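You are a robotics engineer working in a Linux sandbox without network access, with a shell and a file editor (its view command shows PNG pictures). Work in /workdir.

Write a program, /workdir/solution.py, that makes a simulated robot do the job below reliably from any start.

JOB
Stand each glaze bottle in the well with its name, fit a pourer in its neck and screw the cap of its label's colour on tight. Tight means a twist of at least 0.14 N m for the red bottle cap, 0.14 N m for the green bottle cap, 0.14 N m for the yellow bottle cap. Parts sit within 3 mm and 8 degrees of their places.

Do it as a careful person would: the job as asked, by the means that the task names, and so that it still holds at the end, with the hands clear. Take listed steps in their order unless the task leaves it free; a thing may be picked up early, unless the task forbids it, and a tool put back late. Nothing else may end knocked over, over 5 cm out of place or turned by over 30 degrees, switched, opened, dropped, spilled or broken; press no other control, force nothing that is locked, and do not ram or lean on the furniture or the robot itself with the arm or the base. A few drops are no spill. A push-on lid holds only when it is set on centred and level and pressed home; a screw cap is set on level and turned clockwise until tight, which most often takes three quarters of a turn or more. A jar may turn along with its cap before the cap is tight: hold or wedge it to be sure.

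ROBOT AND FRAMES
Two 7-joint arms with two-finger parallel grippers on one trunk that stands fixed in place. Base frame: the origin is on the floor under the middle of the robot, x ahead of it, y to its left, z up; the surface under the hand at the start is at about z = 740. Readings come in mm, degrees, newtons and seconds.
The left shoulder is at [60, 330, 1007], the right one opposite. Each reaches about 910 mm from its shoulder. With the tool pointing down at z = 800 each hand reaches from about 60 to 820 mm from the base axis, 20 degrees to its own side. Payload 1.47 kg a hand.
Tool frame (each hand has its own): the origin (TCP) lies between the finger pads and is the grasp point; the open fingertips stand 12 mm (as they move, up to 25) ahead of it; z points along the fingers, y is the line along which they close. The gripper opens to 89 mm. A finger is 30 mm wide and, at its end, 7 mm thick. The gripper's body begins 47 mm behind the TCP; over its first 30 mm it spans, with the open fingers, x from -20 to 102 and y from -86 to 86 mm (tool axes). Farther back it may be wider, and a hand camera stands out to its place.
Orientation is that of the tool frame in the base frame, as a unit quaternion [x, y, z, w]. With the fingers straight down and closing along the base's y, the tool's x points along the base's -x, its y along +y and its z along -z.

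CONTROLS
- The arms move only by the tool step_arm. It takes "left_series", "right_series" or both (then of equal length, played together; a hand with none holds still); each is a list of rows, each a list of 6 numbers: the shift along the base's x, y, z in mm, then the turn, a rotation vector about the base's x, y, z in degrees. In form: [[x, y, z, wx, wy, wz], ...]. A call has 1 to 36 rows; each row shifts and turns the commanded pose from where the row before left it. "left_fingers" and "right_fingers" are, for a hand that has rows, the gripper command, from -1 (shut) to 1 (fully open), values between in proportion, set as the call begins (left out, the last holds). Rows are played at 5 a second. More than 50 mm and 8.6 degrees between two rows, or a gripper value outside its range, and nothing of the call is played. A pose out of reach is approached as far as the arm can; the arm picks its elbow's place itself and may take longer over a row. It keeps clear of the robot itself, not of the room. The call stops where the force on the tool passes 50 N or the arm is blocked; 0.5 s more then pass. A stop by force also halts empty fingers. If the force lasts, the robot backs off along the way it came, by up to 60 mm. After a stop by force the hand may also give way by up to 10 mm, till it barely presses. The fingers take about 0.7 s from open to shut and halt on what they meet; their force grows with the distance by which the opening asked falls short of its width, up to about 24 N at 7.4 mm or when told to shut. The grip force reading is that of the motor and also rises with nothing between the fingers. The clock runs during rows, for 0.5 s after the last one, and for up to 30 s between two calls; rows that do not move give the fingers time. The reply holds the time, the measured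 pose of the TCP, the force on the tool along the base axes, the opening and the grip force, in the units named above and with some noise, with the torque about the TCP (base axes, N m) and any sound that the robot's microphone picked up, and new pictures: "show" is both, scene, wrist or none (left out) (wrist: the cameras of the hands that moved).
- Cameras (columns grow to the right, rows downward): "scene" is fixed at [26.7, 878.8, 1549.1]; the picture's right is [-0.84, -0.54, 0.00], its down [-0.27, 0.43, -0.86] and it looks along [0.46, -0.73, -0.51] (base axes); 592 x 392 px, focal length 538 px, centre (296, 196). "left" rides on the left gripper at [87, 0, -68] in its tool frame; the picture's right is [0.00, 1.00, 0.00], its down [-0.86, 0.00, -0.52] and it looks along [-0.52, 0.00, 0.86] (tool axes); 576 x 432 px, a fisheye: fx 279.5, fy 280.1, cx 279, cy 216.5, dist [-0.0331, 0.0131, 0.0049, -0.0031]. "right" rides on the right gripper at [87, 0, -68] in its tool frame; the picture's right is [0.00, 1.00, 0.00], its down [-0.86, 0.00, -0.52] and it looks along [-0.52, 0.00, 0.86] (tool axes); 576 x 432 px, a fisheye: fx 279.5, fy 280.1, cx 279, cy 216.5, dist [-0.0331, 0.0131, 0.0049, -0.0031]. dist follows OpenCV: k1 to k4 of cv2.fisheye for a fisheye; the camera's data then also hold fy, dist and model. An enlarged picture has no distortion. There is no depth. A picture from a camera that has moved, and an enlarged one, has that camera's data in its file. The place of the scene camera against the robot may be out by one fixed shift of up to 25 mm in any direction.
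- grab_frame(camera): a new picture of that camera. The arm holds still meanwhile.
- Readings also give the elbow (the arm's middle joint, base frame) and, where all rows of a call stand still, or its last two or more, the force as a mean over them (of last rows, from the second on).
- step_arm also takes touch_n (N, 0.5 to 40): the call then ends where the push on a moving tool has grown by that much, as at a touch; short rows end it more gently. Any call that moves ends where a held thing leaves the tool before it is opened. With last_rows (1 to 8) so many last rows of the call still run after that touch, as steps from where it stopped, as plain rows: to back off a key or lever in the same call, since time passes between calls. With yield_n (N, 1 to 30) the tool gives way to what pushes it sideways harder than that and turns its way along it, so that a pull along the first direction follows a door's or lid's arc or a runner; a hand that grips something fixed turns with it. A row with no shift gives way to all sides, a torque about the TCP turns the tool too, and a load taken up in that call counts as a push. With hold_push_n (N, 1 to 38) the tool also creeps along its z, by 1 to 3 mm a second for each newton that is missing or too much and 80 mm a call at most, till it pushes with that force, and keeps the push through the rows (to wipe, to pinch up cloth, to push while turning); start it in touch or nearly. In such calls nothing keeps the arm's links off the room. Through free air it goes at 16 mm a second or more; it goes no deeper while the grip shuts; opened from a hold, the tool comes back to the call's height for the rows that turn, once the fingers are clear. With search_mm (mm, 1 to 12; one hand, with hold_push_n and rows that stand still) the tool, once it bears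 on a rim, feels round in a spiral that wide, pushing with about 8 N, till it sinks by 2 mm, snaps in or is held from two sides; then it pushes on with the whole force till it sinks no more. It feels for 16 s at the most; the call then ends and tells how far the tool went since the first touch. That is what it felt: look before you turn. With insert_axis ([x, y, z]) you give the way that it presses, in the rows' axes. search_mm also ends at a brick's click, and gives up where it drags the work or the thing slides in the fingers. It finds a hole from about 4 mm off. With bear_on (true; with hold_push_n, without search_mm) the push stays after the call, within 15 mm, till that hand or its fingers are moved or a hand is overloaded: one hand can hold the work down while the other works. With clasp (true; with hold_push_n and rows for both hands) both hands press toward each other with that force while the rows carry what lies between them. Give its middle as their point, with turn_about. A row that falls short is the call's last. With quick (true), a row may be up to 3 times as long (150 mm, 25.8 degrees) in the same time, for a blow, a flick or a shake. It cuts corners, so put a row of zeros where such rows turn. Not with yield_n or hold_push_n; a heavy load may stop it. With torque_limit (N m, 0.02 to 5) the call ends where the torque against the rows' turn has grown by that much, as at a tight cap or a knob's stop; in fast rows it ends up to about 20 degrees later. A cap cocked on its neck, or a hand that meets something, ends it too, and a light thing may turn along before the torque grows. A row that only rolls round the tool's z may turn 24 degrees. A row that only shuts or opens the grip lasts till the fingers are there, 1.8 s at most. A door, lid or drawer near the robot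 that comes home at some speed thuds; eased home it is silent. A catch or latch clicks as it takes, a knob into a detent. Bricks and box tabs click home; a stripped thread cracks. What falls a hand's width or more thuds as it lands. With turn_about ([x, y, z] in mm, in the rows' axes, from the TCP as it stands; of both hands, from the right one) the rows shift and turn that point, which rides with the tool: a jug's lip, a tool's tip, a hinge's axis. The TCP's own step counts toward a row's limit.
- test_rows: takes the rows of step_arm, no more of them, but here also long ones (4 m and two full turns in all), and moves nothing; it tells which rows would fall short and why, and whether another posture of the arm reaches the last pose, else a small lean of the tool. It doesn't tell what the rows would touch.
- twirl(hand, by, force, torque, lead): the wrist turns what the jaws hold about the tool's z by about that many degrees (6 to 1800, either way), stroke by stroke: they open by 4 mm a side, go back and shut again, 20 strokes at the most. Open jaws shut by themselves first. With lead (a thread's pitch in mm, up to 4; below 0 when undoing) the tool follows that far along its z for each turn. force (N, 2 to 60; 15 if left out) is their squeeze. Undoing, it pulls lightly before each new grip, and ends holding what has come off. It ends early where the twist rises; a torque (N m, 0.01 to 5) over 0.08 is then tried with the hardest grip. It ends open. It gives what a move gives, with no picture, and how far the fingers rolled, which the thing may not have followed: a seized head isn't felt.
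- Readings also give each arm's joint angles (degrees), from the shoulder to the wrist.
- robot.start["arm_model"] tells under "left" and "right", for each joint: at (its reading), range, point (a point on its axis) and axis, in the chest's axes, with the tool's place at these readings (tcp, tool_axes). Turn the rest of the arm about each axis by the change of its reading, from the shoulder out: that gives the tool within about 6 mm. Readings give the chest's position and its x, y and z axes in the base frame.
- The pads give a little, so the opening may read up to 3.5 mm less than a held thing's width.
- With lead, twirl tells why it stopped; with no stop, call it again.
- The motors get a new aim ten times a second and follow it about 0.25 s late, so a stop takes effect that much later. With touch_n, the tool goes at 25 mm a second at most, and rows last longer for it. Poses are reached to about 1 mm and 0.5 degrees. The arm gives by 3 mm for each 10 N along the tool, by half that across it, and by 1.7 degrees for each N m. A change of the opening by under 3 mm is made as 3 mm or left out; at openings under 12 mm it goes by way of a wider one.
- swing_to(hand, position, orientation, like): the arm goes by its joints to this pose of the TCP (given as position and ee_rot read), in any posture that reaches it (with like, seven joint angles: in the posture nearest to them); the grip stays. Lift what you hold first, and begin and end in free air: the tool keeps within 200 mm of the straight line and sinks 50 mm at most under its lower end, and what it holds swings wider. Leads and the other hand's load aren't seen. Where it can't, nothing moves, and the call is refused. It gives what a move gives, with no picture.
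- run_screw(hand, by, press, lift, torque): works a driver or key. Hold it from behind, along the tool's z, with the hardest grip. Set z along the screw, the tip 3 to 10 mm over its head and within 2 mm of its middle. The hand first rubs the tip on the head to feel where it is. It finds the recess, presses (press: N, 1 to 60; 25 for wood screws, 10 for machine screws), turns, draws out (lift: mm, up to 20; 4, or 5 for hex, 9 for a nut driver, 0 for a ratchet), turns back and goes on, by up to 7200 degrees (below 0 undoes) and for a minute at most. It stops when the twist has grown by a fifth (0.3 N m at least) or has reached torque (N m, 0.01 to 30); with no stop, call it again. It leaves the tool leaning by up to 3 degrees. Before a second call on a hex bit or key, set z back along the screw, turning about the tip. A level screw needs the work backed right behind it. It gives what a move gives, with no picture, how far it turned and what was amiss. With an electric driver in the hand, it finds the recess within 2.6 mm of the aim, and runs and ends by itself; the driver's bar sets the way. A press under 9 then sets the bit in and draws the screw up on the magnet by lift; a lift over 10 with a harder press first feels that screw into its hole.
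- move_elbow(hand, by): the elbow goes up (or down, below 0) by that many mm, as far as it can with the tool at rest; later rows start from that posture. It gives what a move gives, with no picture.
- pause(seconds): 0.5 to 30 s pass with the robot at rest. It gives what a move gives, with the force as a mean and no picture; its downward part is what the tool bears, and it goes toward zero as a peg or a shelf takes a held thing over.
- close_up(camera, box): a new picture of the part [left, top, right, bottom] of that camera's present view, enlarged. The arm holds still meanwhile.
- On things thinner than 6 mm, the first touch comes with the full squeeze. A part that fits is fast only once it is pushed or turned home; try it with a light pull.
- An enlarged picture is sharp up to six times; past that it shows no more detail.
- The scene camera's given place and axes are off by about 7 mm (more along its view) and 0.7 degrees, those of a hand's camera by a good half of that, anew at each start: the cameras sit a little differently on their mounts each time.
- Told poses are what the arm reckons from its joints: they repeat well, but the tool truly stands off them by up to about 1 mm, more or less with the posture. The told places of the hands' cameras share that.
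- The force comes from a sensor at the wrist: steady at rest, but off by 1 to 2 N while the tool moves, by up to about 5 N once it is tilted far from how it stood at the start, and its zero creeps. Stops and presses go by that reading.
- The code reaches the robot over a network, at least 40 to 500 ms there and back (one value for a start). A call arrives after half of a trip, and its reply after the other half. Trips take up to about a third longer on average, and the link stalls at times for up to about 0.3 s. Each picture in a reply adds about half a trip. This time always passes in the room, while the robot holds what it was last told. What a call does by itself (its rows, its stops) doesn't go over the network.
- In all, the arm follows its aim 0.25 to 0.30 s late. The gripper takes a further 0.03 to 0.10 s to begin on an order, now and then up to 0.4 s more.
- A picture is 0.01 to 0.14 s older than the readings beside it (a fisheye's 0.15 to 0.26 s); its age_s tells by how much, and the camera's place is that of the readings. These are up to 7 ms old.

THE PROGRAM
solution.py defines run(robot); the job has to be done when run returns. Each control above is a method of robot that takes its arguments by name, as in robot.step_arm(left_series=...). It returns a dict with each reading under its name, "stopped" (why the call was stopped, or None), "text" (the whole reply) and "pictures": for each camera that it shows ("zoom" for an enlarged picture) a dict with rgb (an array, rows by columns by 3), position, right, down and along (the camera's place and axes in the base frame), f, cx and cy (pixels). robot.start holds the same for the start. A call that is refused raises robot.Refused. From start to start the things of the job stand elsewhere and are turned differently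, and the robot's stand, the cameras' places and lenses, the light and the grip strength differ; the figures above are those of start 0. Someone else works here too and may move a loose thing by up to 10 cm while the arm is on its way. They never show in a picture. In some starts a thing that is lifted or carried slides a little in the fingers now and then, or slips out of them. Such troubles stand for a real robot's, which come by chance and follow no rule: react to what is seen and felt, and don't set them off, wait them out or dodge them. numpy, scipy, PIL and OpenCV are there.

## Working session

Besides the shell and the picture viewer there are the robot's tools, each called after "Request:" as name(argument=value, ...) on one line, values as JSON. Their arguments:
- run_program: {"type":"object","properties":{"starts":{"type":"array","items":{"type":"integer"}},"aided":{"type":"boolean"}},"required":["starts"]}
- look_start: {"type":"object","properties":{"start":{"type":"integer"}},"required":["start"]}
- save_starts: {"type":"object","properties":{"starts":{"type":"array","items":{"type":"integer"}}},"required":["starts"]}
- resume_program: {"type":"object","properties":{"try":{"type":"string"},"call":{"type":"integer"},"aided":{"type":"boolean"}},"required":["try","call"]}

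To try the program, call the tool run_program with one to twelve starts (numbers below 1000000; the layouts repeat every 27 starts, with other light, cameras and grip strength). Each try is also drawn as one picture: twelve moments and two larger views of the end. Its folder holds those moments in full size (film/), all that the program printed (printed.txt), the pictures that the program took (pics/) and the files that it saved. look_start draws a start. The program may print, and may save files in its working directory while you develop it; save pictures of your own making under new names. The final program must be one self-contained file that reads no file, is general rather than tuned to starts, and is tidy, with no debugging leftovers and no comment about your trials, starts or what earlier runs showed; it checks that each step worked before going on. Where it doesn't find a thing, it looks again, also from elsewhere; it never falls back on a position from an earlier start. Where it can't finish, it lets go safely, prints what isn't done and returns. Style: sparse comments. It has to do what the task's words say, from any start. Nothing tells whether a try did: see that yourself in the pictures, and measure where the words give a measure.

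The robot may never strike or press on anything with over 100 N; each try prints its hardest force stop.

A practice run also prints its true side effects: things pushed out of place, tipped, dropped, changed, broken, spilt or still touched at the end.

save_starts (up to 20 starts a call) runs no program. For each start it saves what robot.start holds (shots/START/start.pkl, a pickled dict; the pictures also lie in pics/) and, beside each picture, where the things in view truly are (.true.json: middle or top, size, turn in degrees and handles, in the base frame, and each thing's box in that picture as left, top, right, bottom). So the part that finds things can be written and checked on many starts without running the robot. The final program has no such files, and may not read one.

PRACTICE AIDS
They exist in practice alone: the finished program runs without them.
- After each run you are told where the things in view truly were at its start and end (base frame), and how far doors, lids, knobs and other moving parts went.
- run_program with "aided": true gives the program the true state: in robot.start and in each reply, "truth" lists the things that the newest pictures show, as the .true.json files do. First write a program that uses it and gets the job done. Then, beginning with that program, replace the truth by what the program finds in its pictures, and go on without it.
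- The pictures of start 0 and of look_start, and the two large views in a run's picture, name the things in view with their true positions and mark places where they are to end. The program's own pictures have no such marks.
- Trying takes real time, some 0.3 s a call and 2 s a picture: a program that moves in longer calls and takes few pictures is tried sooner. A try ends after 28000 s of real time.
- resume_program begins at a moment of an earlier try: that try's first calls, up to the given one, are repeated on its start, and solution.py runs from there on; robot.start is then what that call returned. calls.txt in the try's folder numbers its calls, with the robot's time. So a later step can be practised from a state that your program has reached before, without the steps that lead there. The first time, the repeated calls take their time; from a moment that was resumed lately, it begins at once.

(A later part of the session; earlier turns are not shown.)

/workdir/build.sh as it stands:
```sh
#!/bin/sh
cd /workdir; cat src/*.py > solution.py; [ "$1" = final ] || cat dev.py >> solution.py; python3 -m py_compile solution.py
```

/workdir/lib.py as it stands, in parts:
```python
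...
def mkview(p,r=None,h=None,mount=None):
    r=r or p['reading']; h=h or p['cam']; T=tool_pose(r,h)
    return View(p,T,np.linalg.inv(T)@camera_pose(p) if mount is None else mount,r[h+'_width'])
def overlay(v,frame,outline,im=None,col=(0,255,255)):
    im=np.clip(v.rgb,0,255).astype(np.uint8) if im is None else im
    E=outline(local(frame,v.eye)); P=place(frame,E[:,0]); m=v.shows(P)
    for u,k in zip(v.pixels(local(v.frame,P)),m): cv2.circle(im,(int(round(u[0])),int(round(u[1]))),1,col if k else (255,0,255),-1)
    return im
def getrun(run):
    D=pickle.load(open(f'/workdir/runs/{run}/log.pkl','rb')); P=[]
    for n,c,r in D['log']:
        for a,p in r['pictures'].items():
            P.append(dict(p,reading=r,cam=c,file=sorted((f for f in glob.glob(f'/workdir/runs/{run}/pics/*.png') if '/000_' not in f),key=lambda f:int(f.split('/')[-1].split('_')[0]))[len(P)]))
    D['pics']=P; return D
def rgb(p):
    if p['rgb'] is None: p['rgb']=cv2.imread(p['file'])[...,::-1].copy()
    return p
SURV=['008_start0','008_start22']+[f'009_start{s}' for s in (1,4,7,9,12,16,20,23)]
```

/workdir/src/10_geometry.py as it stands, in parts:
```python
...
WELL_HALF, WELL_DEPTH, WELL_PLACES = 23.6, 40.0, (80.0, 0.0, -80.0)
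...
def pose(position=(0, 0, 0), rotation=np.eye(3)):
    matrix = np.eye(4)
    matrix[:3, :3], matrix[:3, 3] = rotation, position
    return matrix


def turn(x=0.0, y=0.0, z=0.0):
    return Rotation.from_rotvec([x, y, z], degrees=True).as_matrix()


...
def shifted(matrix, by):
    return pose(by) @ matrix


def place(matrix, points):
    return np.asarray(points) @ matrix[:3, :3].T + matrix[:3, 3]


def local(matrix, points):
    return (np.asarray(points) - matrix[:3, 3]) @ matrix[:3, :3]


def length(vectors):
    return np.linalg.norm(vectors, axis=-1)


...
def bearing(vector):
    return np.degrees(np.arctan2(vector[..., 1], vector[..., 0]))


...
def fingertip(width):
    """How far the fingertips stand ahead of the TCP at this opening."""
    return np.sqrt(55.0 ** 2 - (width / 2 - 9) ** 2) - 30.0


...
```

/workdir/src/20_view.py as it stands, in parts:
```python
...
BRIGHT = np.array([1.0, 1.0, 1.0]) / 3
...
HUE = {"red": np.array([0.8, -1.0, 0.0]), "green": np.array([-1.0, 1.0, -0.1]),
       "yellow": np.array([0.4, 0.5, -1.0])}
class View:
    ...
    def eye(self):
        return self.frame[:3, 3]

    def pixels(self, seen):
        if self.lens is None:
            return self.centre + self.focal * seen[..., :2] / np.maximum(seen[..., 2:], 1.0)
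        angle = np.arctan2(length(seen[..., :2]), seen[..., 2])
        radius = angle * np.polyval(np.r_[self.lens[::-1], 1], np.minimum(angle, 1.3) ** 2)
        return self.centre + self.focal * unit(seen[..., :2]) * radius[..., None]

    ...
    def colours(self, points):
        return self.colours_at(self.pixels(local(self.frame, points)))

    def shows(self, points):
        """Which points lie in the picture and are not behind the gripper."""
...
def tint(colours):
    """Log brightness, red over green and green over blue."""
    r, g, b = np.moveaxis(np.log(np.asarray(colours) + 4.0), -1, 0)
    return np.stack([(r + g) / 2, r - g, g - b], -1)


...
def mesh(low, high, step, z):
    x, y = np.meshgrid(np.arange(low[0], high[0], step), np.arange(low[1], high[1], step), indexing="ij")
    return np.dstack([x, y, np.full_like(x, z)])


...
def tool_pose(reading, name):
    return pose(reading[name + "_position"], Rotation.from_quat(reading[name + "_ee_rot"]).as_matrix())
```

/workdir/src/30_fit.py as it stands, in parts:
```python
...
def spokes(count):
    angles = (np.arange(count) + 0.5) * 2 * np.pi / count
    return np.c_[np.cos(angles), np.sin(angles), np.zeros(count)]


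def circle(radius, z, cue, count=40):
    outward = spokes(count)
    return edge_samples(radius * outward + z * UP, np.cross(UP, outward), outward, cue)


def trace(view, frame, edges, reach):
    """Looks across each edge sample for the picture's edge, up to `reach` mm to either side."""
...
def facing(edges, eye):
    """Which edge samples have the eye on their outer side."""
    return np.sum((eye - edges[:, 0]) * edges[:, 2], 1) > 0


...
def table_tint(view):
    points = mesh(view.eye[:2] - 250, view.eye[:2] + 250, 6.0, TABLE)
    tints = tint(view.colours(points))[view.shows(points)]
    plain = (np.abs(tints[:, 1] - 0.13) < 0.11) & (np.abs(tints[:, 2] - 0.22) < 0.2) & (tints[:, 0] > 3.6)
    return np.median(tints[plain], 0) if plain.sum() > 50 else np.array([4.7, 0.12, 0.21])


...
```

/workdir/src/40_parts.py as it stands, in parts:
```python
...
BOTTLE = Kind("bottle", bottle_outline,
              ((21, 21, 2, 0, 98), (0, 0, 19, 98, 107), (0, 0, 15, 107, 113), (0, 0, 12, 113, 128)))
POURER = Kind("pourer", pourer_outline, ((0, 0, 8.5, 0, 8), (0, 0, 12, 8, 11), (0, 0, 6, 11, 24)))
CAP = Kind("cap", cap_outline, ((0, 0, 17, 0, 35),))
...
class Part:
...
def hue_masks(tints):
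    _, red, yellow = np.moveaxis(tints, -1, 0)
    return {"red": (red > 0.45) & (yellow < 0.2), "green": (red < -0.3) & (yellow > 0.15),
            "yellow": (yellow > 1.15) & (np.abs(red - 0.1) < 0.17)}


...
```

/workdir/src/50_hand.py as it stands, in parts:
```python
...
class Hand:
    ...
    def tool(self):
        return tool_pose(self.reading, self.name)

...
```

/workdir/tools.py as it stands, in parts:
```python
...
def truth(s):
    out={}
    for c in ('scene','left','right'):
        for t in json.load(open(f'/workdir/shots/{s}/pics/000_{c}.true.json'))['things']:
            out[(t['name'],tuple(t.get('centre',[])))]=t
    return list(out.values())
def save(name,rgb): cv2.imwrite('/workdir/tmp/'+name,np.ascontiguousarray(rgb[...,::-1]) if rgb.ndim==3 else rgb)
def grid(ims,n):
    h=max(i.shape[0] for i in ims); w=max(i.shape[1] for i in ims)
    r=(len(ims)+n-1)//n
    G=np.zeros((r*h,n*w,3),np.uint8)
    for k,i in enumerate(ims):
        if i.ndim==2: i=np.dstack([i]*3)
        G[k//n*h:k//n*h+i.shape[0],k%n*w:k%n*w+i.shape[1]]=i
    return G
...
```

Request:
resume_program(try="010_start0", call=121, aided=true)

```text
start 0: the program ran to its end; ended at 265 s after 4 calls; force stops 0; side effects: none; picture: runs/011_start0/film.png
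truly, at the start (base frame, mm): cherry glaze bottle middle [606.0, 185.0, 804.0], turned -16.0 degrees; white pourer middle [699.0, -72.0, 752.0], turned -61.0 degrees; apple glaze bottle middle [419.0, -77.0, 804.0], turned 162.0 degrees; white pourer middle [712.0, -209.0, 752.0], turned -163.0 degrees; chilli glaze bottle middle [712.0, -137.0, 804.0], turned -55.0 degrees; white pourer middle [525.0, -323.0, 752.0], turned 59.0 degrees; red bottle cap middle [636.0, -312.0, 757.0], turned -153.0 degrees; green bottle cap middle [785.0, -327.0, 757.0], turned 59.0 degrees; yellow bottle cap middle [624.0, -162.0, 757.0], turned 22.0 degrees
truly, at the end (base frame, mm): cherry glaze bottle middle [606.0, 185.0, 804.0], turned -16.0 degrees; white pourer middle [699.0, -72.0, 752.0], turned -61.0 degrees; apple glaze bottle middle [525.0, -65.0, 816.0], turned -179.0 degrees; white pourer middle [712.0, -209.0, 752.0], turned -163.0 degrees; chilli glaze bottle middle [712.0, -137.0, 804.0], turned -55.0 degrees; white pourer middle [525.0, -66.0, 883.0], turned 63.0 degrees; red bottle cap middle [525.0, -65.0, 883.0], turned -152.0 degrees; green bottle cap middle [785.0, -327.0, 757.0], turned 59.0 degrees; yellow bottle cap middle [624.0, -162.0, 757.0], turned 22.0 degrees; bottling leaflet middle [872.0, -53.0, 873.0], turned -90.0 degrees; ripe cherry middle [533.0, 388.0, 754.0], turned -115.0 degrees; ripe cherry middle [533.0, 441.0, 754.0], turned 178.0 degrees; ripe cherry middle [587.0, 390.0, 754.0], turned 44.0 degrees; ripe cherry middle [534.0, 493.0, 754.0], turned 111.0 degrees; shallow cherry dish middle [560.0, 440.0, 746.0], turned -90.0 degrees; ripe cherry middle [587.0, 439.0, 754.0], turned -23.0 degrees
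the twist at the wrist rose to the torque asked for |  : [[1.0, 0.0, 0.0], [0.0, 1.0, 0.0], [0.0, 0.0, 1.0]]
fingers rolled: 314.0
strokes: 5
stopped: the twist at the wrist rose to the torque asked for ['stopped', 'text', 'clock', 'chest position', 'chest axes', 'fingers rolled', 'strokes', 'truth', 'pictures']
the twist at the wrist rose to the torque asked for |  : [[1.0, 0.0, 0.0], [0.0, 1.0, 0.0], [0.0, 0.0, 1.0]]
fingers rolled: 2.0
strokes: 2
stopped: the twist at the wrist rose to the torque asked for ['stopped', 'text', 'clock', 'chest position', 'chest axes', 'fingers rolled', 'strokes', 'truth', 'pictures']
the twist at the wrist rose to the torque asked for |  : [[1.0, 0.0, 0.0], [0.0, 1.0, 0.0], [0.0, 0.0, 1.0]]
fingers rolled: 2.0
strokes: 2
stopped: the twist at the wrist rose to the torque asked for ['stopped', 'text', 'clock', 'chest position', 'chest axes', 'fingers rolled', 'strokes', 'truth', 'pictures']
the twist at the wrist rose to the torque asked for |  : [[1.0, 0.0, 0.0], [0.0, 1.0, 0.0], [0.0, 0.0, 1.0]]
fingers rolled: 2.0
strokes: 2
stopped: the twist at the wrist rose to the torque asked for ['stopped', 'text', 'clock', 'chest position', 'chest axes', 'fingers rolled', 'strokes', 'truth', 'pictures']
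```

```bash
cd /workdir && cut -c1-250 runs/011_start0/trace.txt; cat > src/90_main.py <<'E'


def run(robot):
    r = robot.twirl(hand="right", by=270, force=15, torque=0.2, lead=3)
    r = robot.step_arm(right_series=[[0,0,0,0,0,20]]*4)
    r = robot.step_arm(right_series=[[0]*6]*2, right_fingers=-1)
    for i in range(36):
        r = robot.step_arm(right_series=[[0,0,-0.04,0,0,-5]]+[[0]*6]*2)
        print(round(bearing(tool_pose(r,'right')[:3,0]),1), r['right_moment'], r['right_mean force'], r['right_width'], r['text'].split('chest axes')[-1].split('\n')[1:], [k for k in r if 'sound' in k])
E
./build.sh
```

```text
1 twirl r {'by': 360, 'force': 15, 'torque': 0.2, 'lead': 3} 228.5 [524.0, -65.2, 903.2] F [0.9, 0.1, 0.0] M [-0.03, 0.13, 0.0] w 50.8 q [21, 16, 10, 108, -4, 57, 34] fingers rolled: 314.0 strokes: 5 stopped: the twist at the wrist rose to the torque
2 twirl r {'by': 360, 'force': 15, 'torque': 0.2, 'lead': 3} 240.7 [523.5, -65.3, 903.3] F [0.8, -0.1, 0.0] M [0.01, 0.1, 0.0] w 50.0 q [22, 16, 9, 108, -3, 57, 44] fingers rolled: 2.0 strokes: 2 stopped: the twist at the wrist rose to the torque ask
3 twirl r {'by': 360, 'force': 15, 'torque': 0.2, 'lead': 3} 253.0 [523.6, -64.9, 903.3] F [1.1, -0.1, 0.3] M [0.01, 0.16, 0.0] w 49.5 q [23, 16, 7, 108, -2, 56, 57] fingers rolled: 2.0 strokes: 2 stopped: the twist at the wrist rose to the torque as
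4 twirl r {'by': 360, 'force': 15, 'torque': 0.2, 'lead': 3} 265.1 [523.6, -64.8, 903.4] F [0.4, 0.3, 0.1] M [-0.05, 0.06, 0.0] w 49.5 q [24, 16, 6, 108, -2, 57, 67] fingers rolled: 2.0 strokes: 2 stopped: the twist at the wrist rose to the torque as
```

Request:
resume_program(try="010_start0", call=121, aided=true)

```text
start 0: the program ran to its end; ended at 258 s after 39 calls; force stops 0; side effects: gb cherry cap is still touched; picture: runs/012_start0/film.png
truly, at the start (base frame, mm): cherry glaze bottle middle [606.0, 185.0, 804.0], turned -16.0 degrees; white pourer middle [699.0, -72.0, 752.0], turned -61.0 degrees; apple glaze bottle middle [419.0, -77.0, 804.0], turned 162.0 degrees; white pourer middle [712.0, -209.0, 752.0], turned -163.0 degrees; chilli glaze bottle middle [712.0, -137.0, 804.0], turned -55.0 degrees; white pourer middle [525.0, -323.0, 752.0], turned 59.0 degrees; red bottle cap middle [636.0, -312.0, 757.0], turned -153.0 degrees; green bottle cap middle [785.0, -327.0, 757.0], turned 59.0 degrees; yellow bottle cap middle [624.0, -162.0, 757.0], turned 22.0 degrees
truly, at the end (base frame, mm): cherry glaze bottle middle [606.0, 185.0, 804.0], turned -16.0 degrees; white pourer middle [699.0, -72.0, 752.0], turned -61.0 degrees; apple glaze bottle middle [525.0, -65.0, 816.0], turned 178.0 degrees; white pourer middle [712.0, -209.0, 752.0], turned -163.0 degrees; chilli glaze bottle middle [712.0, -137.0, 804.0], turned -55.0 degrees; red bottle cap middle [525.0, -65.0, 883.0], turned -155.0 degrees; green bottle cap middle [785.0, -327.0, 757.0], turned 59.0 degrees; yellow bottle cap middle [624.0, -162.0, 757.0], turned 22.0 degrees; bottling leaflet middle [872.0, -53.0, 873.0], turned -90.0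 degrees; ripe cherry middle [533.0, 388.0, 754.0], turned -115.0 degrees; ripe cherry middle [533.0, 441.0, 754.0], turned 178.0 degrees; ripe cherry middle [587.0, 390.0, 754.0], turned 44.0 degrees; ripe cherry middle [534.0, 493.0, 754.0], turned 111.0 degrees; shallow cherry dish middle [560.0, 440.0, 746.0], turned -90.0 degrees; ripe cherry middle [587.0, 439.0, 754.0], turned -23.0 degrees; ripe cherry middle [585.0, 490.0, 754.0], turned -90.0 degrees
-14.8 [0.02, 0.11, 0.02] [0.93, 0.05, -0.04] 33.2 [] []
-19.9 [0.02, 0.06, 0.01] [0.5, 0.55, 0.25] 33.2 [] []
-25.0 [0.0, 0.12, 0.03] [0.93, 0.34, 0.11] 33.2 [] []
-30.1 [-0.06, 0.08, 0.02] [0.87, 0.15, 0.14] 33.2 [] []
-34.9 [0.01, 0.08, 0.01] [0.47, 0.4, -0.04] 33.2 [] []
-39.9 [-0.04, 0.11, 0.01] [0.87, 0.54, 0.27] 33.2 [] []
-45.2 [-0.04, 0.09, 0.01] [1.05, 0.4, 0.19] 33.2 [] []
-50.2 [0.04, 0.12, 0.01] [0.95, 0.32, 0.11] 33.2 [] []
-55.1 [0.01, 0.05, 0.02] [0.39, 0.5, 0.24] 33.2 [] []
-59.9 [-0.01, 0.06, 0.02] [0.76, 0.19, 0.05] 33.2 [] []
-64.9 [0.01, 0.08, 0.02] [0.83, 0.22, 0.0] 33.2 [] []
-69.8 [-0.01, 0.07, 0.02] [0.61, 0.37, 0.06] 33.2 [] []
-75.0 [-0.02, 0.1, 0.01] [1.01, 0.22, 0.04] 33.2 [] []
-80.0 [-0.03, 0.05, 0.02] [1.37, 0.37, 0.19] 33.2 [] []
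-85.0 [-0.1, 0.09, 0.1] [0.76, 0.64, 0.08] 33.2 [] []
-89.6 [-0.03, 0.1, 0.12] [1.2, 0.53, 0.15] 33.2 [] []
-94.6 [-0.06, 0.05, 0.18] [1.47, 0.7, 0.35] 33.2 [] []
-99.8 [-0.04, 0.09, 0.09] [1.41, -0.24, 0.27] 32.8 [] []
-104.8 [0.0, 0.14, 0.2] [1.6, -0.09, 0.24] 32.8 [] []
-109.6 [-0.02, 0.11, 0.3] [1.81, 0.8, 0.14] 32.5 [] []
-114.3 [-0.15, 0.11, 0.48] [1.57, -0.76, 0.13] 32.8 [] []
-119.5 [0.01, 0.1, 0.32] [3.47, 0.44, 0.13] 33.2 [] []
-124.6 [-0.07, 0.02, 0.24] [2.47, -0.52, 0.16] 33.5 [] []
-129.7 [-0.06, 0.06, 0.27] [2.92, 0.75, 0.15] 33.5 [] []
-135.0 [-0.07, 0.01, 0.12] [1.95, -0.38, 0.37] 33.2 [] []
-139.6 [-0.09, 0.04, 0.21] [1.21, -2.11, 0.23] 32.5 [] []
-144.4 [0.03, 0.03, 0.42] [1.65, -0.72, 0.06] 32.8 [] []
-149.4 [0.01, 0.07, 0.35] [1.93, -1.87, -0.92] 33.2 [] []
-154.5 [0.05, 0.1, 0.3] [2.09, -1.24, -0.26] 33.5 [] []
-159.8 [0.02, 0.06, 0.25] [0.07, -1.73, -1.73] 33.5 [] []
-164.9 [0.12, 0.11, 0.12] [1.07, -0.43, -0.01] 33.2 [] []
-169.8 [-0.08, 0.11, 0.19] [-0.71, -1.13, 1.09] 32.5 [] []
-174.3 [0.12, 0.03, 0.43] [1.23, -1.04, 0.53] 32.8 [] []
-179.7 [0.09, 0.13, 0.34] [-0.47, -1.11, 1.21] 33.2 [] []
175.4 [0.12, 0.13, 0.28] [-0.21, -0.68, 2.0] 33.5 [] []
169.9 [0.04, 0.03, -0.02] [-0.09, 0.85, 2.86] 33.5 [] []
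```

```bash
cd /workdir && cat > t10.py <<'E'
from lib import *
D=getrun('010_start0'); P=D['pics'][5:]; M=D['keep']['right'][0]
ims=[]
for i,kind,col,z in ((2,BOTTLE,'green',70+fingertip(46)),(7,POURER,None,13.5+fingertip(12)),(19,CAP,'red',12+fingertip(34))):
    v=mkview(rgb(P[i]),mount=M)
    p=Part(kind,col,v.tool@pose((0,0,z),turn(x=180)))
    im=(255*(np.clip(v.rgb/255,0,1))**0.55).astype(np.uint8)
    ims.append(im.copy()); ims.append(overlay(v,p.frame,p.outline,im))
save('a.png',grid(ims[::2]+ims[1::2],3))
E
python3 t10.py
```

```text
(no output)
```

View /workdir/tmp/a.png

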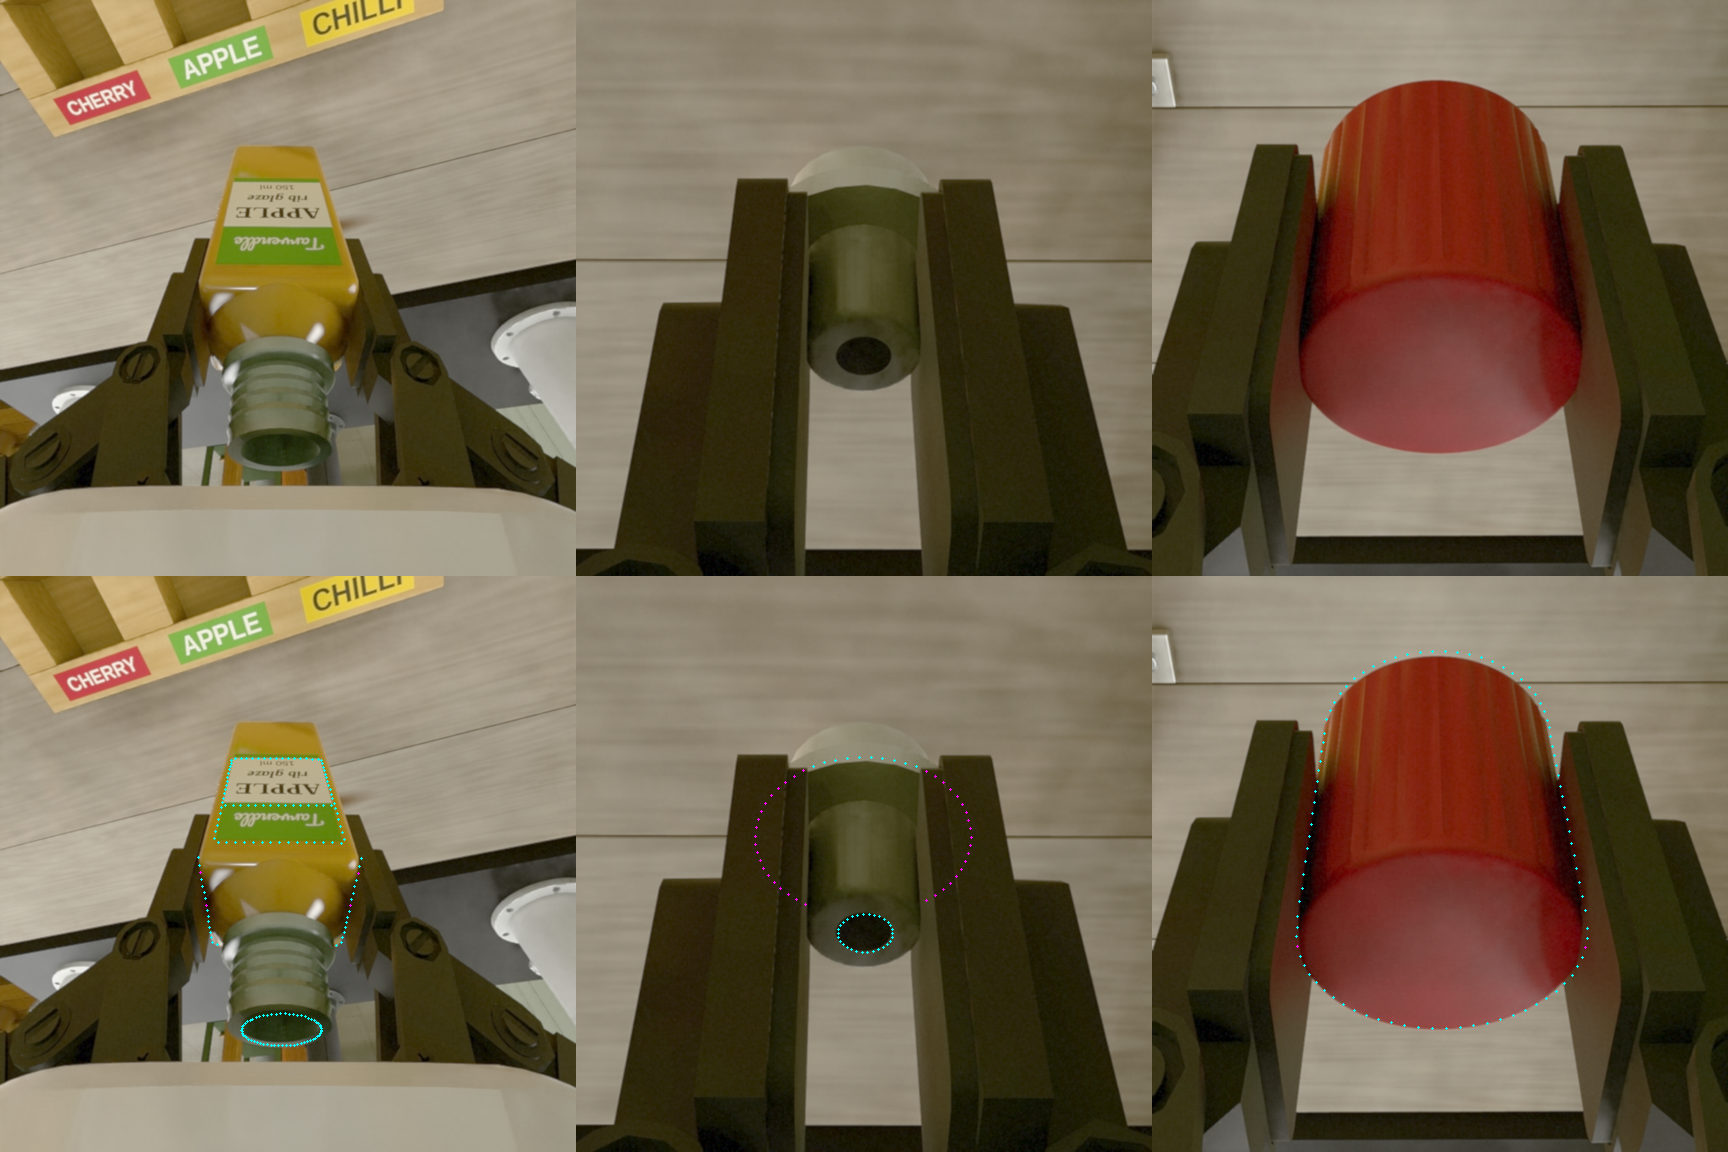

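```bash
cd /workdir && cat > src/90_main.py <<'E'


def run(robot):
    r = robot.start; p0 = np.array(r['right_position']); w = r['right_width']
    depth = 50 if w > 40 else 20 if w < 20 else 30
    def go(p):
        nonlocal r
        for i in range(2):
            d = p - np.array(r['right_position'])
            if i == 0: 
                r = robot.step_arm(right_series=[[0, 0, d[2] / 2, 0, 0, 0]] * 2); d = p - np.array(r['right_position'])
            r = robot.step_arm(right_series=[[*d, 0, 0, 0]] + [[0] * 6] * 2)
    for off in ((0,0), (.7, 0), (-.7, 0), (0, .7), (0, -.7), (1.4, 0), (-1.4, 0), (0, 1.4), (0, -1.4), (2.2, 0), (-2.2, 0), (0, 2.2), (0, -2.2), (3, 0), (-3, 0), (0, 3), (0, -3)):
        go(p0 + (*off, 0)); a = np.array(r['right_position'])
        r = robot.step_arm(right_series=[[0, 0, -2, 0, 0, 0]] * (depth // 2), touch_n=4)
        print(off, a[:2], '->', r['right_position'], r['right_wrist_force'], r['right_width'])
E
./build.sh
```

```text
(no output)
```

Request:
resume_program(try="010_start0", call=36)

```text
start 0: the program ran to its end; ended at 152 s after 68 calls; force stops 0; side effects: gb apple is still touched; picture: runs/013_start0/film.png
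truly, at the start (base frame, mm): cherry glaze bottle middle [606.0, 185.0, 804.0], turned -16.0 degrees; white pourer middle [699.0, -72.0, 752.0], turned -61.0 degrees; apple glaze bottle middle [419.0, -77.0, 804.0], turned 162.0 degrees; white pourer middle [712.0, -209.0, 752.0], turned -163.0 degrees; chilli glaze bottle middle [712.0, -137.0, 804.0], turned -55.0 degrees; white pourer middle [525.0, -323.0, 752.0], turned 59.0 degrees; red bottle cap middle [636.0, -312.0, 757.0], turned -153.0 degrees; green bottle cap middle [785.0, -327.0, 757.0], turned 59.0 degrees; yellow bottle cap middle [624.0, -162.0, 757.0], turned 22.0 degrees
truly, at the end (base frame, mm): cherry glaze bottle middle [606.0, 185.0, 804.0], turned -16.0 degrees; white pourer middle [699.0, -72.0, 752.0], turned -61.0 degrees; apple glaze bottle middle [524.0, -69.0, 850.0], turned 180.0 degrees; white pourer middle [712.0, -209.0, 752.0], turned -163.0 degrees; chilli glaze bottle middle [712.0, -137.0, 804.0], turned -55.0 degrees; white pourer middle [525.0, -323.0, 752.0], turned 59.0 degrees; red bottle cap middle [636.0, -312.0, 757.0], turned -153.0 degrees; green bottle cap middle [785.0, -327.0, 757.0], turned 59.0 degrees; yellow bottle cap middle [624.0, -162.0, 757.0], turned 22.0 degrees; bottling leaflet middle [872.0, -53.0, 873.0], turned -90.0 degrees; ripe cherry middle [533.0, 388.0, 754.0], turned -115.0 degrees; ripe cherry middle [533.0, 441.0, 754.0], turned 178.0 degrees; ripe cherry middle [587.0, 390.0, 754.0], turned 44.0 degrees; ripe cherry middle [534.0, 493.0, 754.0], turned 111.0 degrees; shallow cherry dish middle [560.0, 440.0, 746.0], turned -90.0 degrees; ripe cherry middle [587.0, 439.0, 754.0], turned -23.0 degrees
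(0, 0) [523.5 -66. ] -> [524.1, -65.8, 845.2] [-0.2, 0.6, -2.4] 46.0
(0.7, 0) [524.1 -66.5] -> [524.4, -65.9, 876.2] [0.1, 0.6, -2.9] 46.0
(-0.7, 0) [523.  -66.3] -> [523.2, -65.9, 845.6] [0.5, 0.5, -2.4] 46.0
(0, 0.7) [523.8 -65.1] -> [523.6, -65.7, 845.4] [-0.3, -0.3, -1.8] 46.0
(0, -0.7) [523.7 -66.8] -> [524.0, -66.1, 845.3] [0.4, 0.7, -2.1] 46.0
(1.4, 0) [525.6 -66.2] -> [525.1, -66.4, 876.9] [0.0, 0.3, -2.8] 46.0
(-1.4, 0) [522.1 -65.7] -> [522.5, -66.4, 872.9] [1.6, 0.7, -3.0] 46.0
(0, 1.4) [524. -64.] -> [524.1, -64.5, 876.5] [0.3, -0.1, -3.1] 46.0
(0, -1.4) [523.6 -67.3] -> [522.9, -66.7, 867.1] [-0.3, 1.2, -3.6] 46.0
(2.2, 0) [525.3 -65.6] -> [524.9, -65.9, 876.9] [-0.3, -0.1, -2.6] 46.0
(-2.2, 0) [520.9 -66. ] -> [522.6, -66.0, 876.9] [0.9, -0.1, -2.1] 46.0
(0, 2.2) [524.2 -63.8] -> [523.9, -64.3, 876.7] [0.0, -0.4, -2.7] 46.0
(0, -2.2) [522.9 -67.6] -> [523.2, -66.5, 876.8] [-0.3, 2.2, -3.4] 46.0
(3, 0) [527.4 -65.9] -> [527.1, -66.0, 879.1] [0.4, -0.1, -2.0] 46.0
(-3, 0) [520.5 -66.1] -> [521.9, -65.8, 877.4] [1.1, 0.2, -2.4] 46.0
(0, 3) [523.8 -63.4] -> [523.2, -64.3, 876.2] [0.0, -1.2, -3.3] 46.0
(0, -3) [523.1 -69.6] -> [523.2, -69.4, 879.6] [0.2, 0.1, -2.0] 46.0
```

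Request:
resume_program(try="010_start0", call=66)

```text
start 0: the program ran to its end; ended at 170 s after 68 calls; force stops 0; side effects: gb pourer2 is still touched; picture: runs/014_start0/film.png
truly, at the start (base frame, mm): cherry glaze bottle middle [606.0, 185.0, 804.0], turned -16.0 degrees; white pourer middle [699.0, -72.0, 752.0], turned -61.0 degrees; apple glaze bottle middle [419.0, -77.0, 804.0], turned 162.0 degrees; white pourer middle [712.0, -209.0, 752.0], turned -163.0 degrees; chilli glaze bottle middle [712.0, -137.0, 804.0], turned -55.0 degrees; white pourer middle [525.0, -323.0, 752.0], turned 59.0 degrees; red bottle cap middle [636.0, -312.0, 757.0], turned -153.0 degrees; green bottle cap middle [785.0, -327.0, 757.0], turned 59.0 degrees; yellow bottle cap middle [624.0, -162.0, 757.0], turned 22.0 degrees
truly, at the end (base frame, mm): cherry glaze bottle middle [606.0, 185.0, 804.0], turned -16.0 degrees; white pourer middle [699.0, -72.0, 752.0], turned -61.0 degrees; apple glaze bottle middle [525.0, -65.0, 816.0], turned -180.0 degrees; white pourer middle [712.0, -209.0, 752.0], turned -163.0 degrees; chilli glaze bottle middle [712.0, -137.0, 804.0], turned -55.0 degrees; white pourer middle [527.0, -68.0, 892.0], turned 59.0 degrees; red bottle cap middle [636.0, -312.0, 757.0], turned -153.0 degrees; green bottle cap middle [785.0, -327.0, 757.0], turned 59.0 degrees; yellow bottle cap middle [624.0, -162.0, 757.0], turned 22.0 degrees; bottling leaflet middle [872.0, -53.0, 873.0], turned -90.0 degrees; ripe cherry middle [533.0, 388.0, 754.0], turned -115.0 degrees; ripe cherry middle [533.0, 441.0, 754.0], turned 178.0 degrees; ripe cherry middle [587.0, 390.0, 754.0], turned 44.0 degrees; ripe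 cherry middle [534.0, 493.0, 754.0], turned 111.0 degrees; shallow cherry dish middle [560.0, 440.0, 746.0], turned -90.0 degrees; ripe cherry middle [587.0, 439.0, 754.0], turned -23.0 degrees
(0, 0) [524.7 -66.1] -> [524.4, -66.0, 908.9] [-0.2, 0.2, 0.7] 12.5
(0.7, 0) [525.8 -66.3] -> [525.8, -66.3, 918.3] [-0.2, 0.2, 1.1] 12.5
(-0.7, 0) [523.3 -66.3] -> [523.7, -66.3, 909.2] [0.7, 0.0, 0.6] 12.5
(0, 0.7) [525.2 -65.3] -> [524.6, -65.5, 909.2] [0.1, -0.5, 0.9] 12.5
(0, -0.7) [524.4 -66.8] -> [524.3, -66.5, 909.2] [-0.3, 0.8, 0.7] 12.5
(1.4, 0) [526.2 -65.9] -> [526.5, -65.8, 918.1] [0.4, -0.1, 1.2] 12.5
(-1.4, 0) [522.8 -65.9] -> [523.2, -65.5, 909.1] [0.3, 0.5, 0.6] 12.5
(0, 1.4) [524.4 -65.3] -> [525.1, -64.7, 909.4] [-0.5, -0.4, 0.6] 12.5
(0, -1.4) [525.2 -66.9] -> [525.3, -66.4, 909.4] [-0.3, 0.5, 1.0] 12.5
(2.2, 0) [527.4 -66.6] -> [527.8, -65.6, 909.6] [-0.1, 0.0, 0.8] 12.5
(-2.2, 0) [522.  -66.1] -> [522.3, -65.9, 917.8] [0.1, -0.1, 0.2] 12.5
(0, 2.2) [524.5 -64.7] -> [525.3, -64.0, 910.2] [-0.4, -0.2, 0.9] 12.5
(0, -2.2) [525.  -68.2] -> [524.9, -68.1, 909.7] [0.3, 0.7, 0.9] 12.5
(3, 0) [527.9 -65.9] -> [527.4, -66.3, 918.1] [0.1, 0.0, 1.1] 12.5
(-3, 0) [521.8 -66.2] -> [522.5, -66.2, 909.2] [1.3, 1.0, 0.6] 12.5
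(0, 3) [524.7 -63. ] -> [525.0, -62.8, 918.1] [0.6, 0.5, 0.2] 12.5
(0, -3) [525.3 -69. ] -> [525.7, -68.9, 918.1] [0.3, 0.5, 0.4] 12.5
```

Request:
resume_program(try="010_start0", call=116)

```text
start 0: the program ran to its end; ended at 245 s after 68 calls; force stops 0; side effects: gb cherry cap is still touched; picture: runs/015_start0/film.png
truly, at the start (base frame, mm): cherry glaze bottle middle [606.0, 185.0, 804.0], turned -16.0 degrees; white pourer middle [699.0, -72.0, 752.0], turned -61.0 degrees; apple glaze bottle middle [419.0, -77.0, 804.0], turned 162.0 degrees; white pourer middle [712.0, -209.0, 752.0], turned -163.0 degrees; chilli glaze bottle middle [712.0, -137.0, 804.0], turned -55.0 degrees; white pourer middle [525.0, -323.0, 752.0], turned 59.0 degrees; red bottle cap middle [636.0, -312.0, 757.0], turned -153.0 degrees; green bottle cap middle [785.0, -327.0, 757.0], turned 59.0 degrees; yellow bottle cap middle [624.0, -162.0, 757.0], turned 22.0 degrees
truly, at the end (base frame, mm): cherry glaze bottle middle [606.0, 185.0, 804.0], turned -16.0 degrees; white pourer middle [699.0, -72.0, 752.0], turned -61.0 degrees; apple glaze bottle middle [525.0, -64.0, 816.0], turned 180.0 degrees; white pourer middle [712.0, -209.0, 752.0], turned -163.0 degrees; chilli glaze bottle middle [712.0, -137.0, 804.0], turned -55.0 degrees; white pourer middle [525.0, -64.0, 883.0], turned 68.0 degrees; red bottle cap middle [524.0, -68.0, 900.0], turned -154.0 degrees; green bottle cap middle [785.0, -327.0, 757.0], turned 59.0 degrees; yellow bottle cap middle [624.0, -162.0, 757.0], turned 22.0 degrees; bottling leaflet middle [872.0, -53.0, 873.0], turned -90.0 degrees; ripe cherry middle [533.0, 388.0, 754.0], turned -115.0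 degrees; ripe cherry middle [533.0, 441.0, 754.0], turned 178.0 degrees; ripe cherry middle [587.0, 390.0, 754.0], turned 44.0 degrees; ripe cherry middle [534.0, 493.0, 754.0], turned 111.0 degrees; shallow cherry dish middle [560.0, 440.0, 746.0], turned -90.0 degrees; ripe cherry middle [587.0, 439.0, 754.0], turned -23.0 degrees
(0, 0) [524.2 -65.6] -> [524.3, -65.5, 910.9] [0.8, 0.4, 0.6] 33.5
(0.7, 0) [525.2 -65.9] -> [525.4, -65.5, 911.1] [0.3, 0.0, 0.8] 33.5
(-0.7, 0) [523.3 -65.6] -> [524.5, -64.8, 911.1] [0.6, 0.4, 0.7] 33.5
(0, 0.7) [523.8 -64.9] -> [524.2, -64.9, 911.2] [1.3, 0.7, 0.9] 33.5
(0, -0.7) [524.8 -65.4] -> [525.0, -65.5, 911.0] [0.6, 0.1, 0.3] 33.5
(1.4, 0) [526.  -65.9] -> [525.4, -64.8, 911.1] [0.5, 0.6, 1.0] 33.5
(-1.4, 0) [522.5 -65.8] -> [523.0, -65.8, 911.3] [1.3, 0.2, 0.5] 33.5
(0, 1.4) [524.4 -63.5] -> [524.8, -64.5, 911.1] [0.9, -0.9, 0.7] 33.5
(0, -1.4) [524.2 -67.5] -> [524.7, -66.7, 911.1] [0.8, 0.6, 0.4] 33.5
(2.2, 0) [526.6 -65.2] -> [525.8, -65.4, 911.2] [0.6, 0.4, 0.6] 33.5
(-2.2, 0) [521.5 -65.5] -> [521.5, -65.4, 919.1] [0.9, 0.4, 0.3] 33.5
(0, 2.2) [523.3 -62.9] -> [524.1, -63.1, 919.1] [0.5, 0.2, 0.5] 33.5
(0, -2.2) [524.3 -68.3] -> [524.4, -67.4, 911.6] [1.1, 0.8, 0.4] 33.5
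(3, 0) [526.8 -66. ] -> [525.9, -65.7, 911.2] [0.5, 0.3, 0.1] 33.5
(-3, 0) [521.1 -66.2] -> [521.4, -66.1, 919.2] [0.7, 0.3, 0.7] 33.5
(0, 3) [524.4 -62.8] -> [524.5, -61.7, 919.1] [0.9, 0.3, 0.6] 33.5
(0, -3) [523.4 -68.9] -> [524.0, -68.7, 919.2] [0.7, -0.2, 0.5] 33.5
```

```bash
cd /workdir && cat > t11.py <<'E'
from lib import *
from scipy.optimize import least_squares
D=getrun('010_start0'); P=D['pics'][5:]; M=D['keep']['right'][0]
ims=[]
for i in (0,4,5,16,17,23):
    v=mkview(rgb(P[i]),mount=M)
    ims.append((255*(np.clip(v.rgb/255,0,1))**0.7).astype(np.uint8))
save('a.png',grid(ims,3))
def circ(i,c,r,z,cue,sel=None):
    v=mkview(rgb(P[i]),mount=M); c=np.array(c,float)
    for reach in (2,1,1):
        E=circle(r,z,cue,80); F=pose(c)
        if sel is not None: E=E[facing(E,local(F,v.eye))==sel]
        at,n,ok=trace(v,F,E,reach)
        f=lambda s:np.sum((v.pixels(local(v.frame,E[:,0]+c+(s[0],s[1],0)+s[2]*E[:,2]))-at)*n,1)[ok]
        s=least_squares(f,[0,0,0],loss='cauchy',f_scale=.1).x; c[:2]+=s[:2]; r+=s[2]
    print(i,'z',z,c,'r %.2f'%r,'med %.2f'%np.median(abs(f(s))),ok.mean())
circ(0,(418.6,-77.5,740),9,128,-BRIGHT)
circ(4,(524,-65.7,752),9,128,-BRIGHT)
for i,c in ((5,(523.8,-323.3,740)),(16,(524.5,-65.7,871))):
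    circ(i,c,2.75,24,-BRIGHT)
    circ(i,c,12,12,np.array((-.5,.3,1.)),False); circ(i,c,12,9,np.array((-.5,.3,1.)),True)
for i,c in ((17,(635.2,-312.4,740)),(23,(524.5,-65.7,868.5))):
    circ(i,c,16.8,34.4,HUE['red'],False); circ(i,c,16.8,0,HUE['red'],True)
E
python3 t11.py
```

```text
0 z 128 [418.67 -77.5  740.  ] r 9.04 med 0.01 1.0
4 z 128 [523.88 -65.87 752.  ] r 9.05 med 0.01 1.0
5 z 24 [ 524.14 -323.41  740.  ] r 2.76 med 0.00 1.0
5 z 12 [ 524.12 -323.45  740.  ] r 11.94 med 0.02 0.7906976744186046
5 z 9 [ 522.15 -323.5   740.  ] r 12.26 med 0.02 1.0
16 z 24 [524.02 -65.25 871.  ] r 2.75 med 0.00 1.0
16 z 12 [523.97 -65.31 871.  ] r 11.89 med 0.02 0.7045454545454546
16 z 9 [523.97 -65.3  871.  ] r 11.91 med 0.02 1.0
17 z 34.4 [ 635.15 -312.5   740.  ] r 16.57 med 0.02 1.0
17 z 0 [ 634.59 -312.58  740.  ] r 16.91 med 0.02 1.0
23 z 34.4 [524.3  -65.23 868.5 ] r 16.69 med 0.01 1.0
23 z 0 [523.73 -65.31 868.5 ] r 16.99 med 0.03 1.0
```

View /workdir/tmp/a.png

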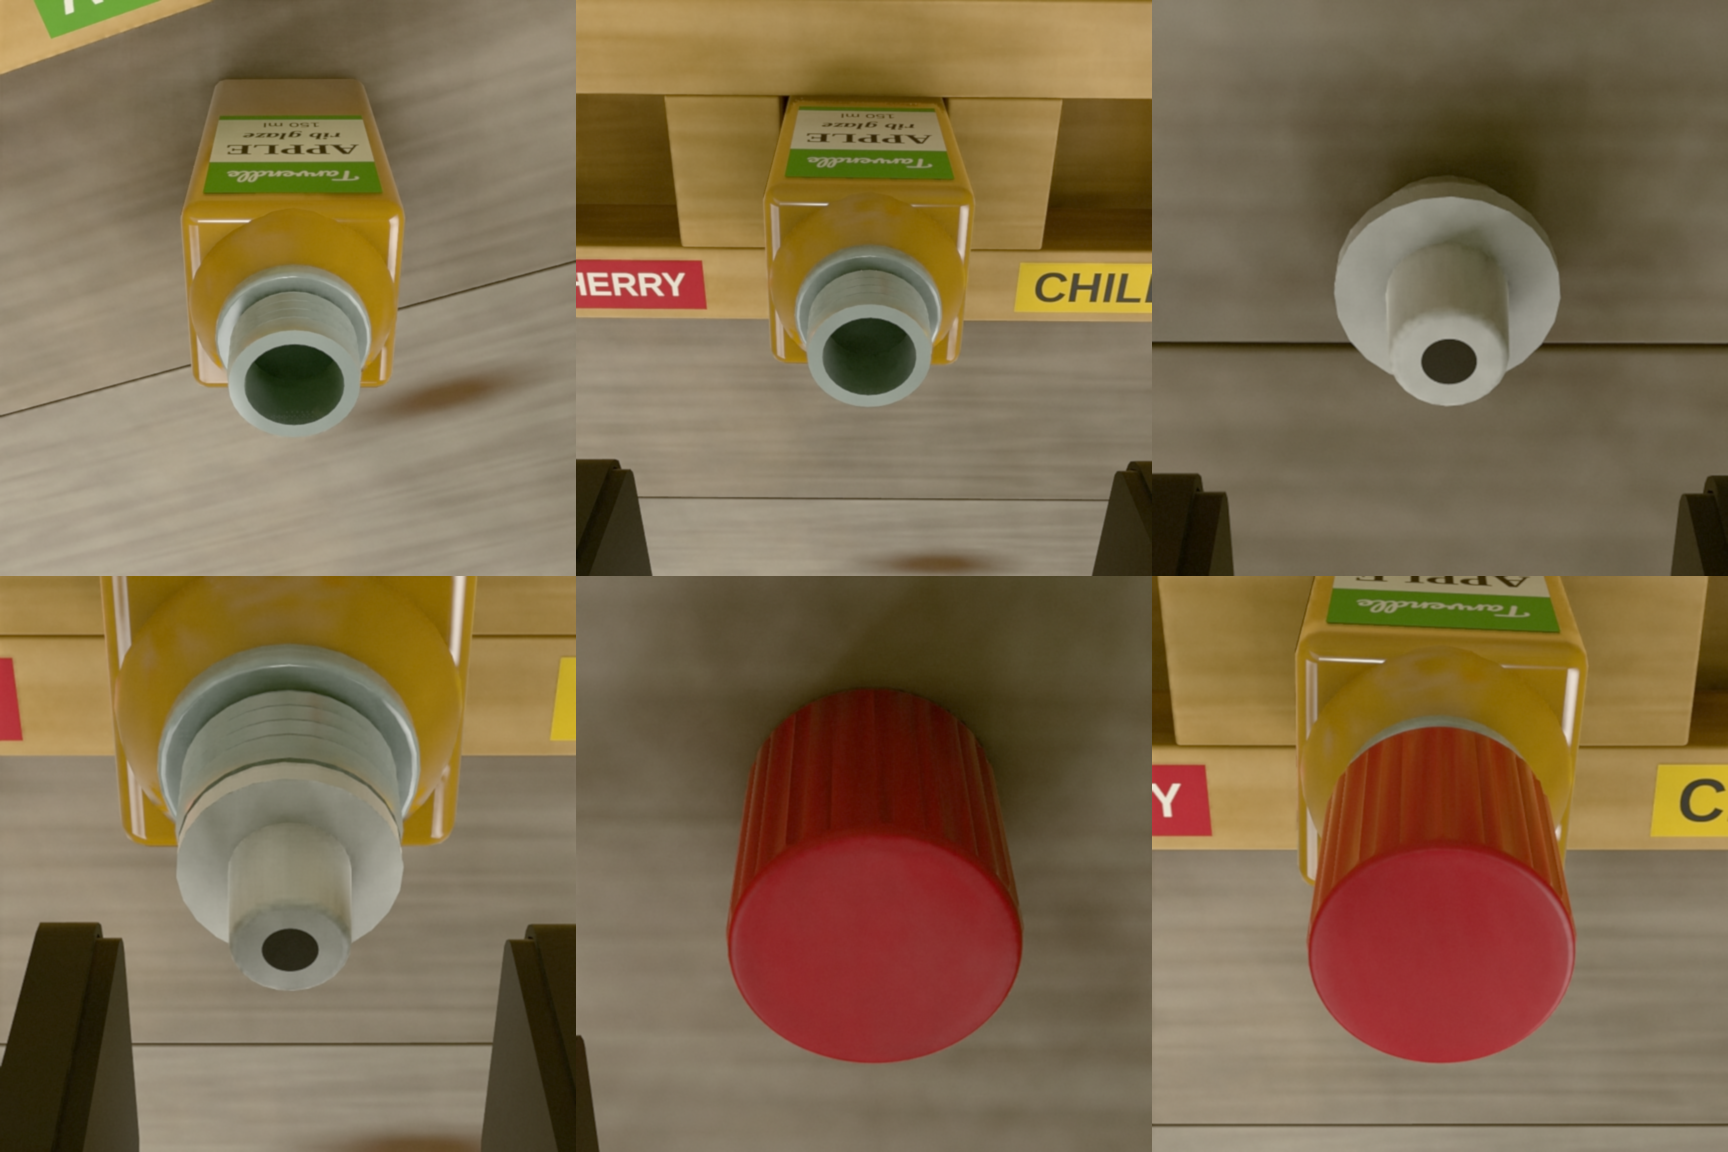

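```bash
cd /workdir && cat > t12.py <<'E'
from lib import *
A={};B={}
for run in SURV:
    D=getrun(run); s=int(run.split('start')[1]); T=truth(s)
    for i,p in enumerate(D['pics']):
        v=mkview(rgb(p),mount=shifted(D['keep'][p['cam']][0],(0,0,2))); tt=table_tint(v); rack=shifted(D['keep'][p['cam']][1],(0,0,-2))
        if i in (4,5,10,11,12,13):
            for t in T:
                if t['name'].endswith('bottle') and length(v.eye[:2]-t['centre'][:2])<230:
                    P=np.array([*t['centre'][:2],740+102])+19*spokes(24); P=P[(spokes(24)@(v.eye-P.mean(0)))>0]
                    if v.shows(P).all(): A.setdefault(t['name'],[]).append(np.median(tint(v.colours(P)),0)-tt)
        else:
            for y in WELL_PLACES:
                P=place(rack,mesh((-44,y-27),(-29,y+28),2.,0.)).reshape(-1,3)
                if v.shows(P).all():
                    x=tint(v.colours(P))-tt
                    B.setdefault(y,[]).append(np.r_[np.median(x,0),[m.mean() for m in hue_masks(x).values()]])
for d in (A,B):
    for k,a in d.items(): print(k,len(a),*np.percentile(a,(0,10,50,90,100),axis=0))
E
python3 t12.py
```

```text
cherry glaze bottle 17 [-1.47  0.61  0.16] [-1.34  0.74  0.34] [-1.23  0.94  0.53] [-1.11  1.09  0.74] [-1.06  1.23  0.85]
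apple glaze bottle 25 [-0.11  0.25  1.61] [-0.08  0.25  1.8 ] [0.01 0.27 2.09] [0.13 0.28 2.3 ] [0.16 0.29 2.41]
chilli glaze bottle 19 [-0.53  1.06  1.  ] [-0.5   1.07  1.17] [-0.42  1.15  1.37] [-0.35  1.18  1.5 ] [-0.34  1.2   1.61]
80.0 80 [-0.51  0.61 -0.4   0.55  0.    0.  ] [-0.38  0.95 -0.34  0.6   0.    0.  ] [-0.28  1.24 -0.22  0.67  0.    0.  ] [-0.11  1.4  -0.14  0.72  0.    0.  ] [ 0.06  1.53 -0.12  0.76  0.    0.  ]
0.0 80 [-0.19 -0.69  0.39  0.    0.61  0.  ] [-0.12 -0.64  0.58  0.    0.67  0.  ] [-0.03 -0.57  0.81  0.    0.71  0.  ] [ 0.08 -0.48  1.03  0.    0.72  0.  ] [ 0.21 -0.32  1.19  0.    0.74  0.  ]
-80.0 79 [0.44 0.08 0.95 0.   0.   0.08] [0.49 0.09 1.16 0.   0.   0.51] [0.57 0.09 1.41 0.   0.   0.77] [0.63 0.1  1.76 0.   0.   0.96] [0.68 0.11 1.9  0.   0.   1.  ]
```

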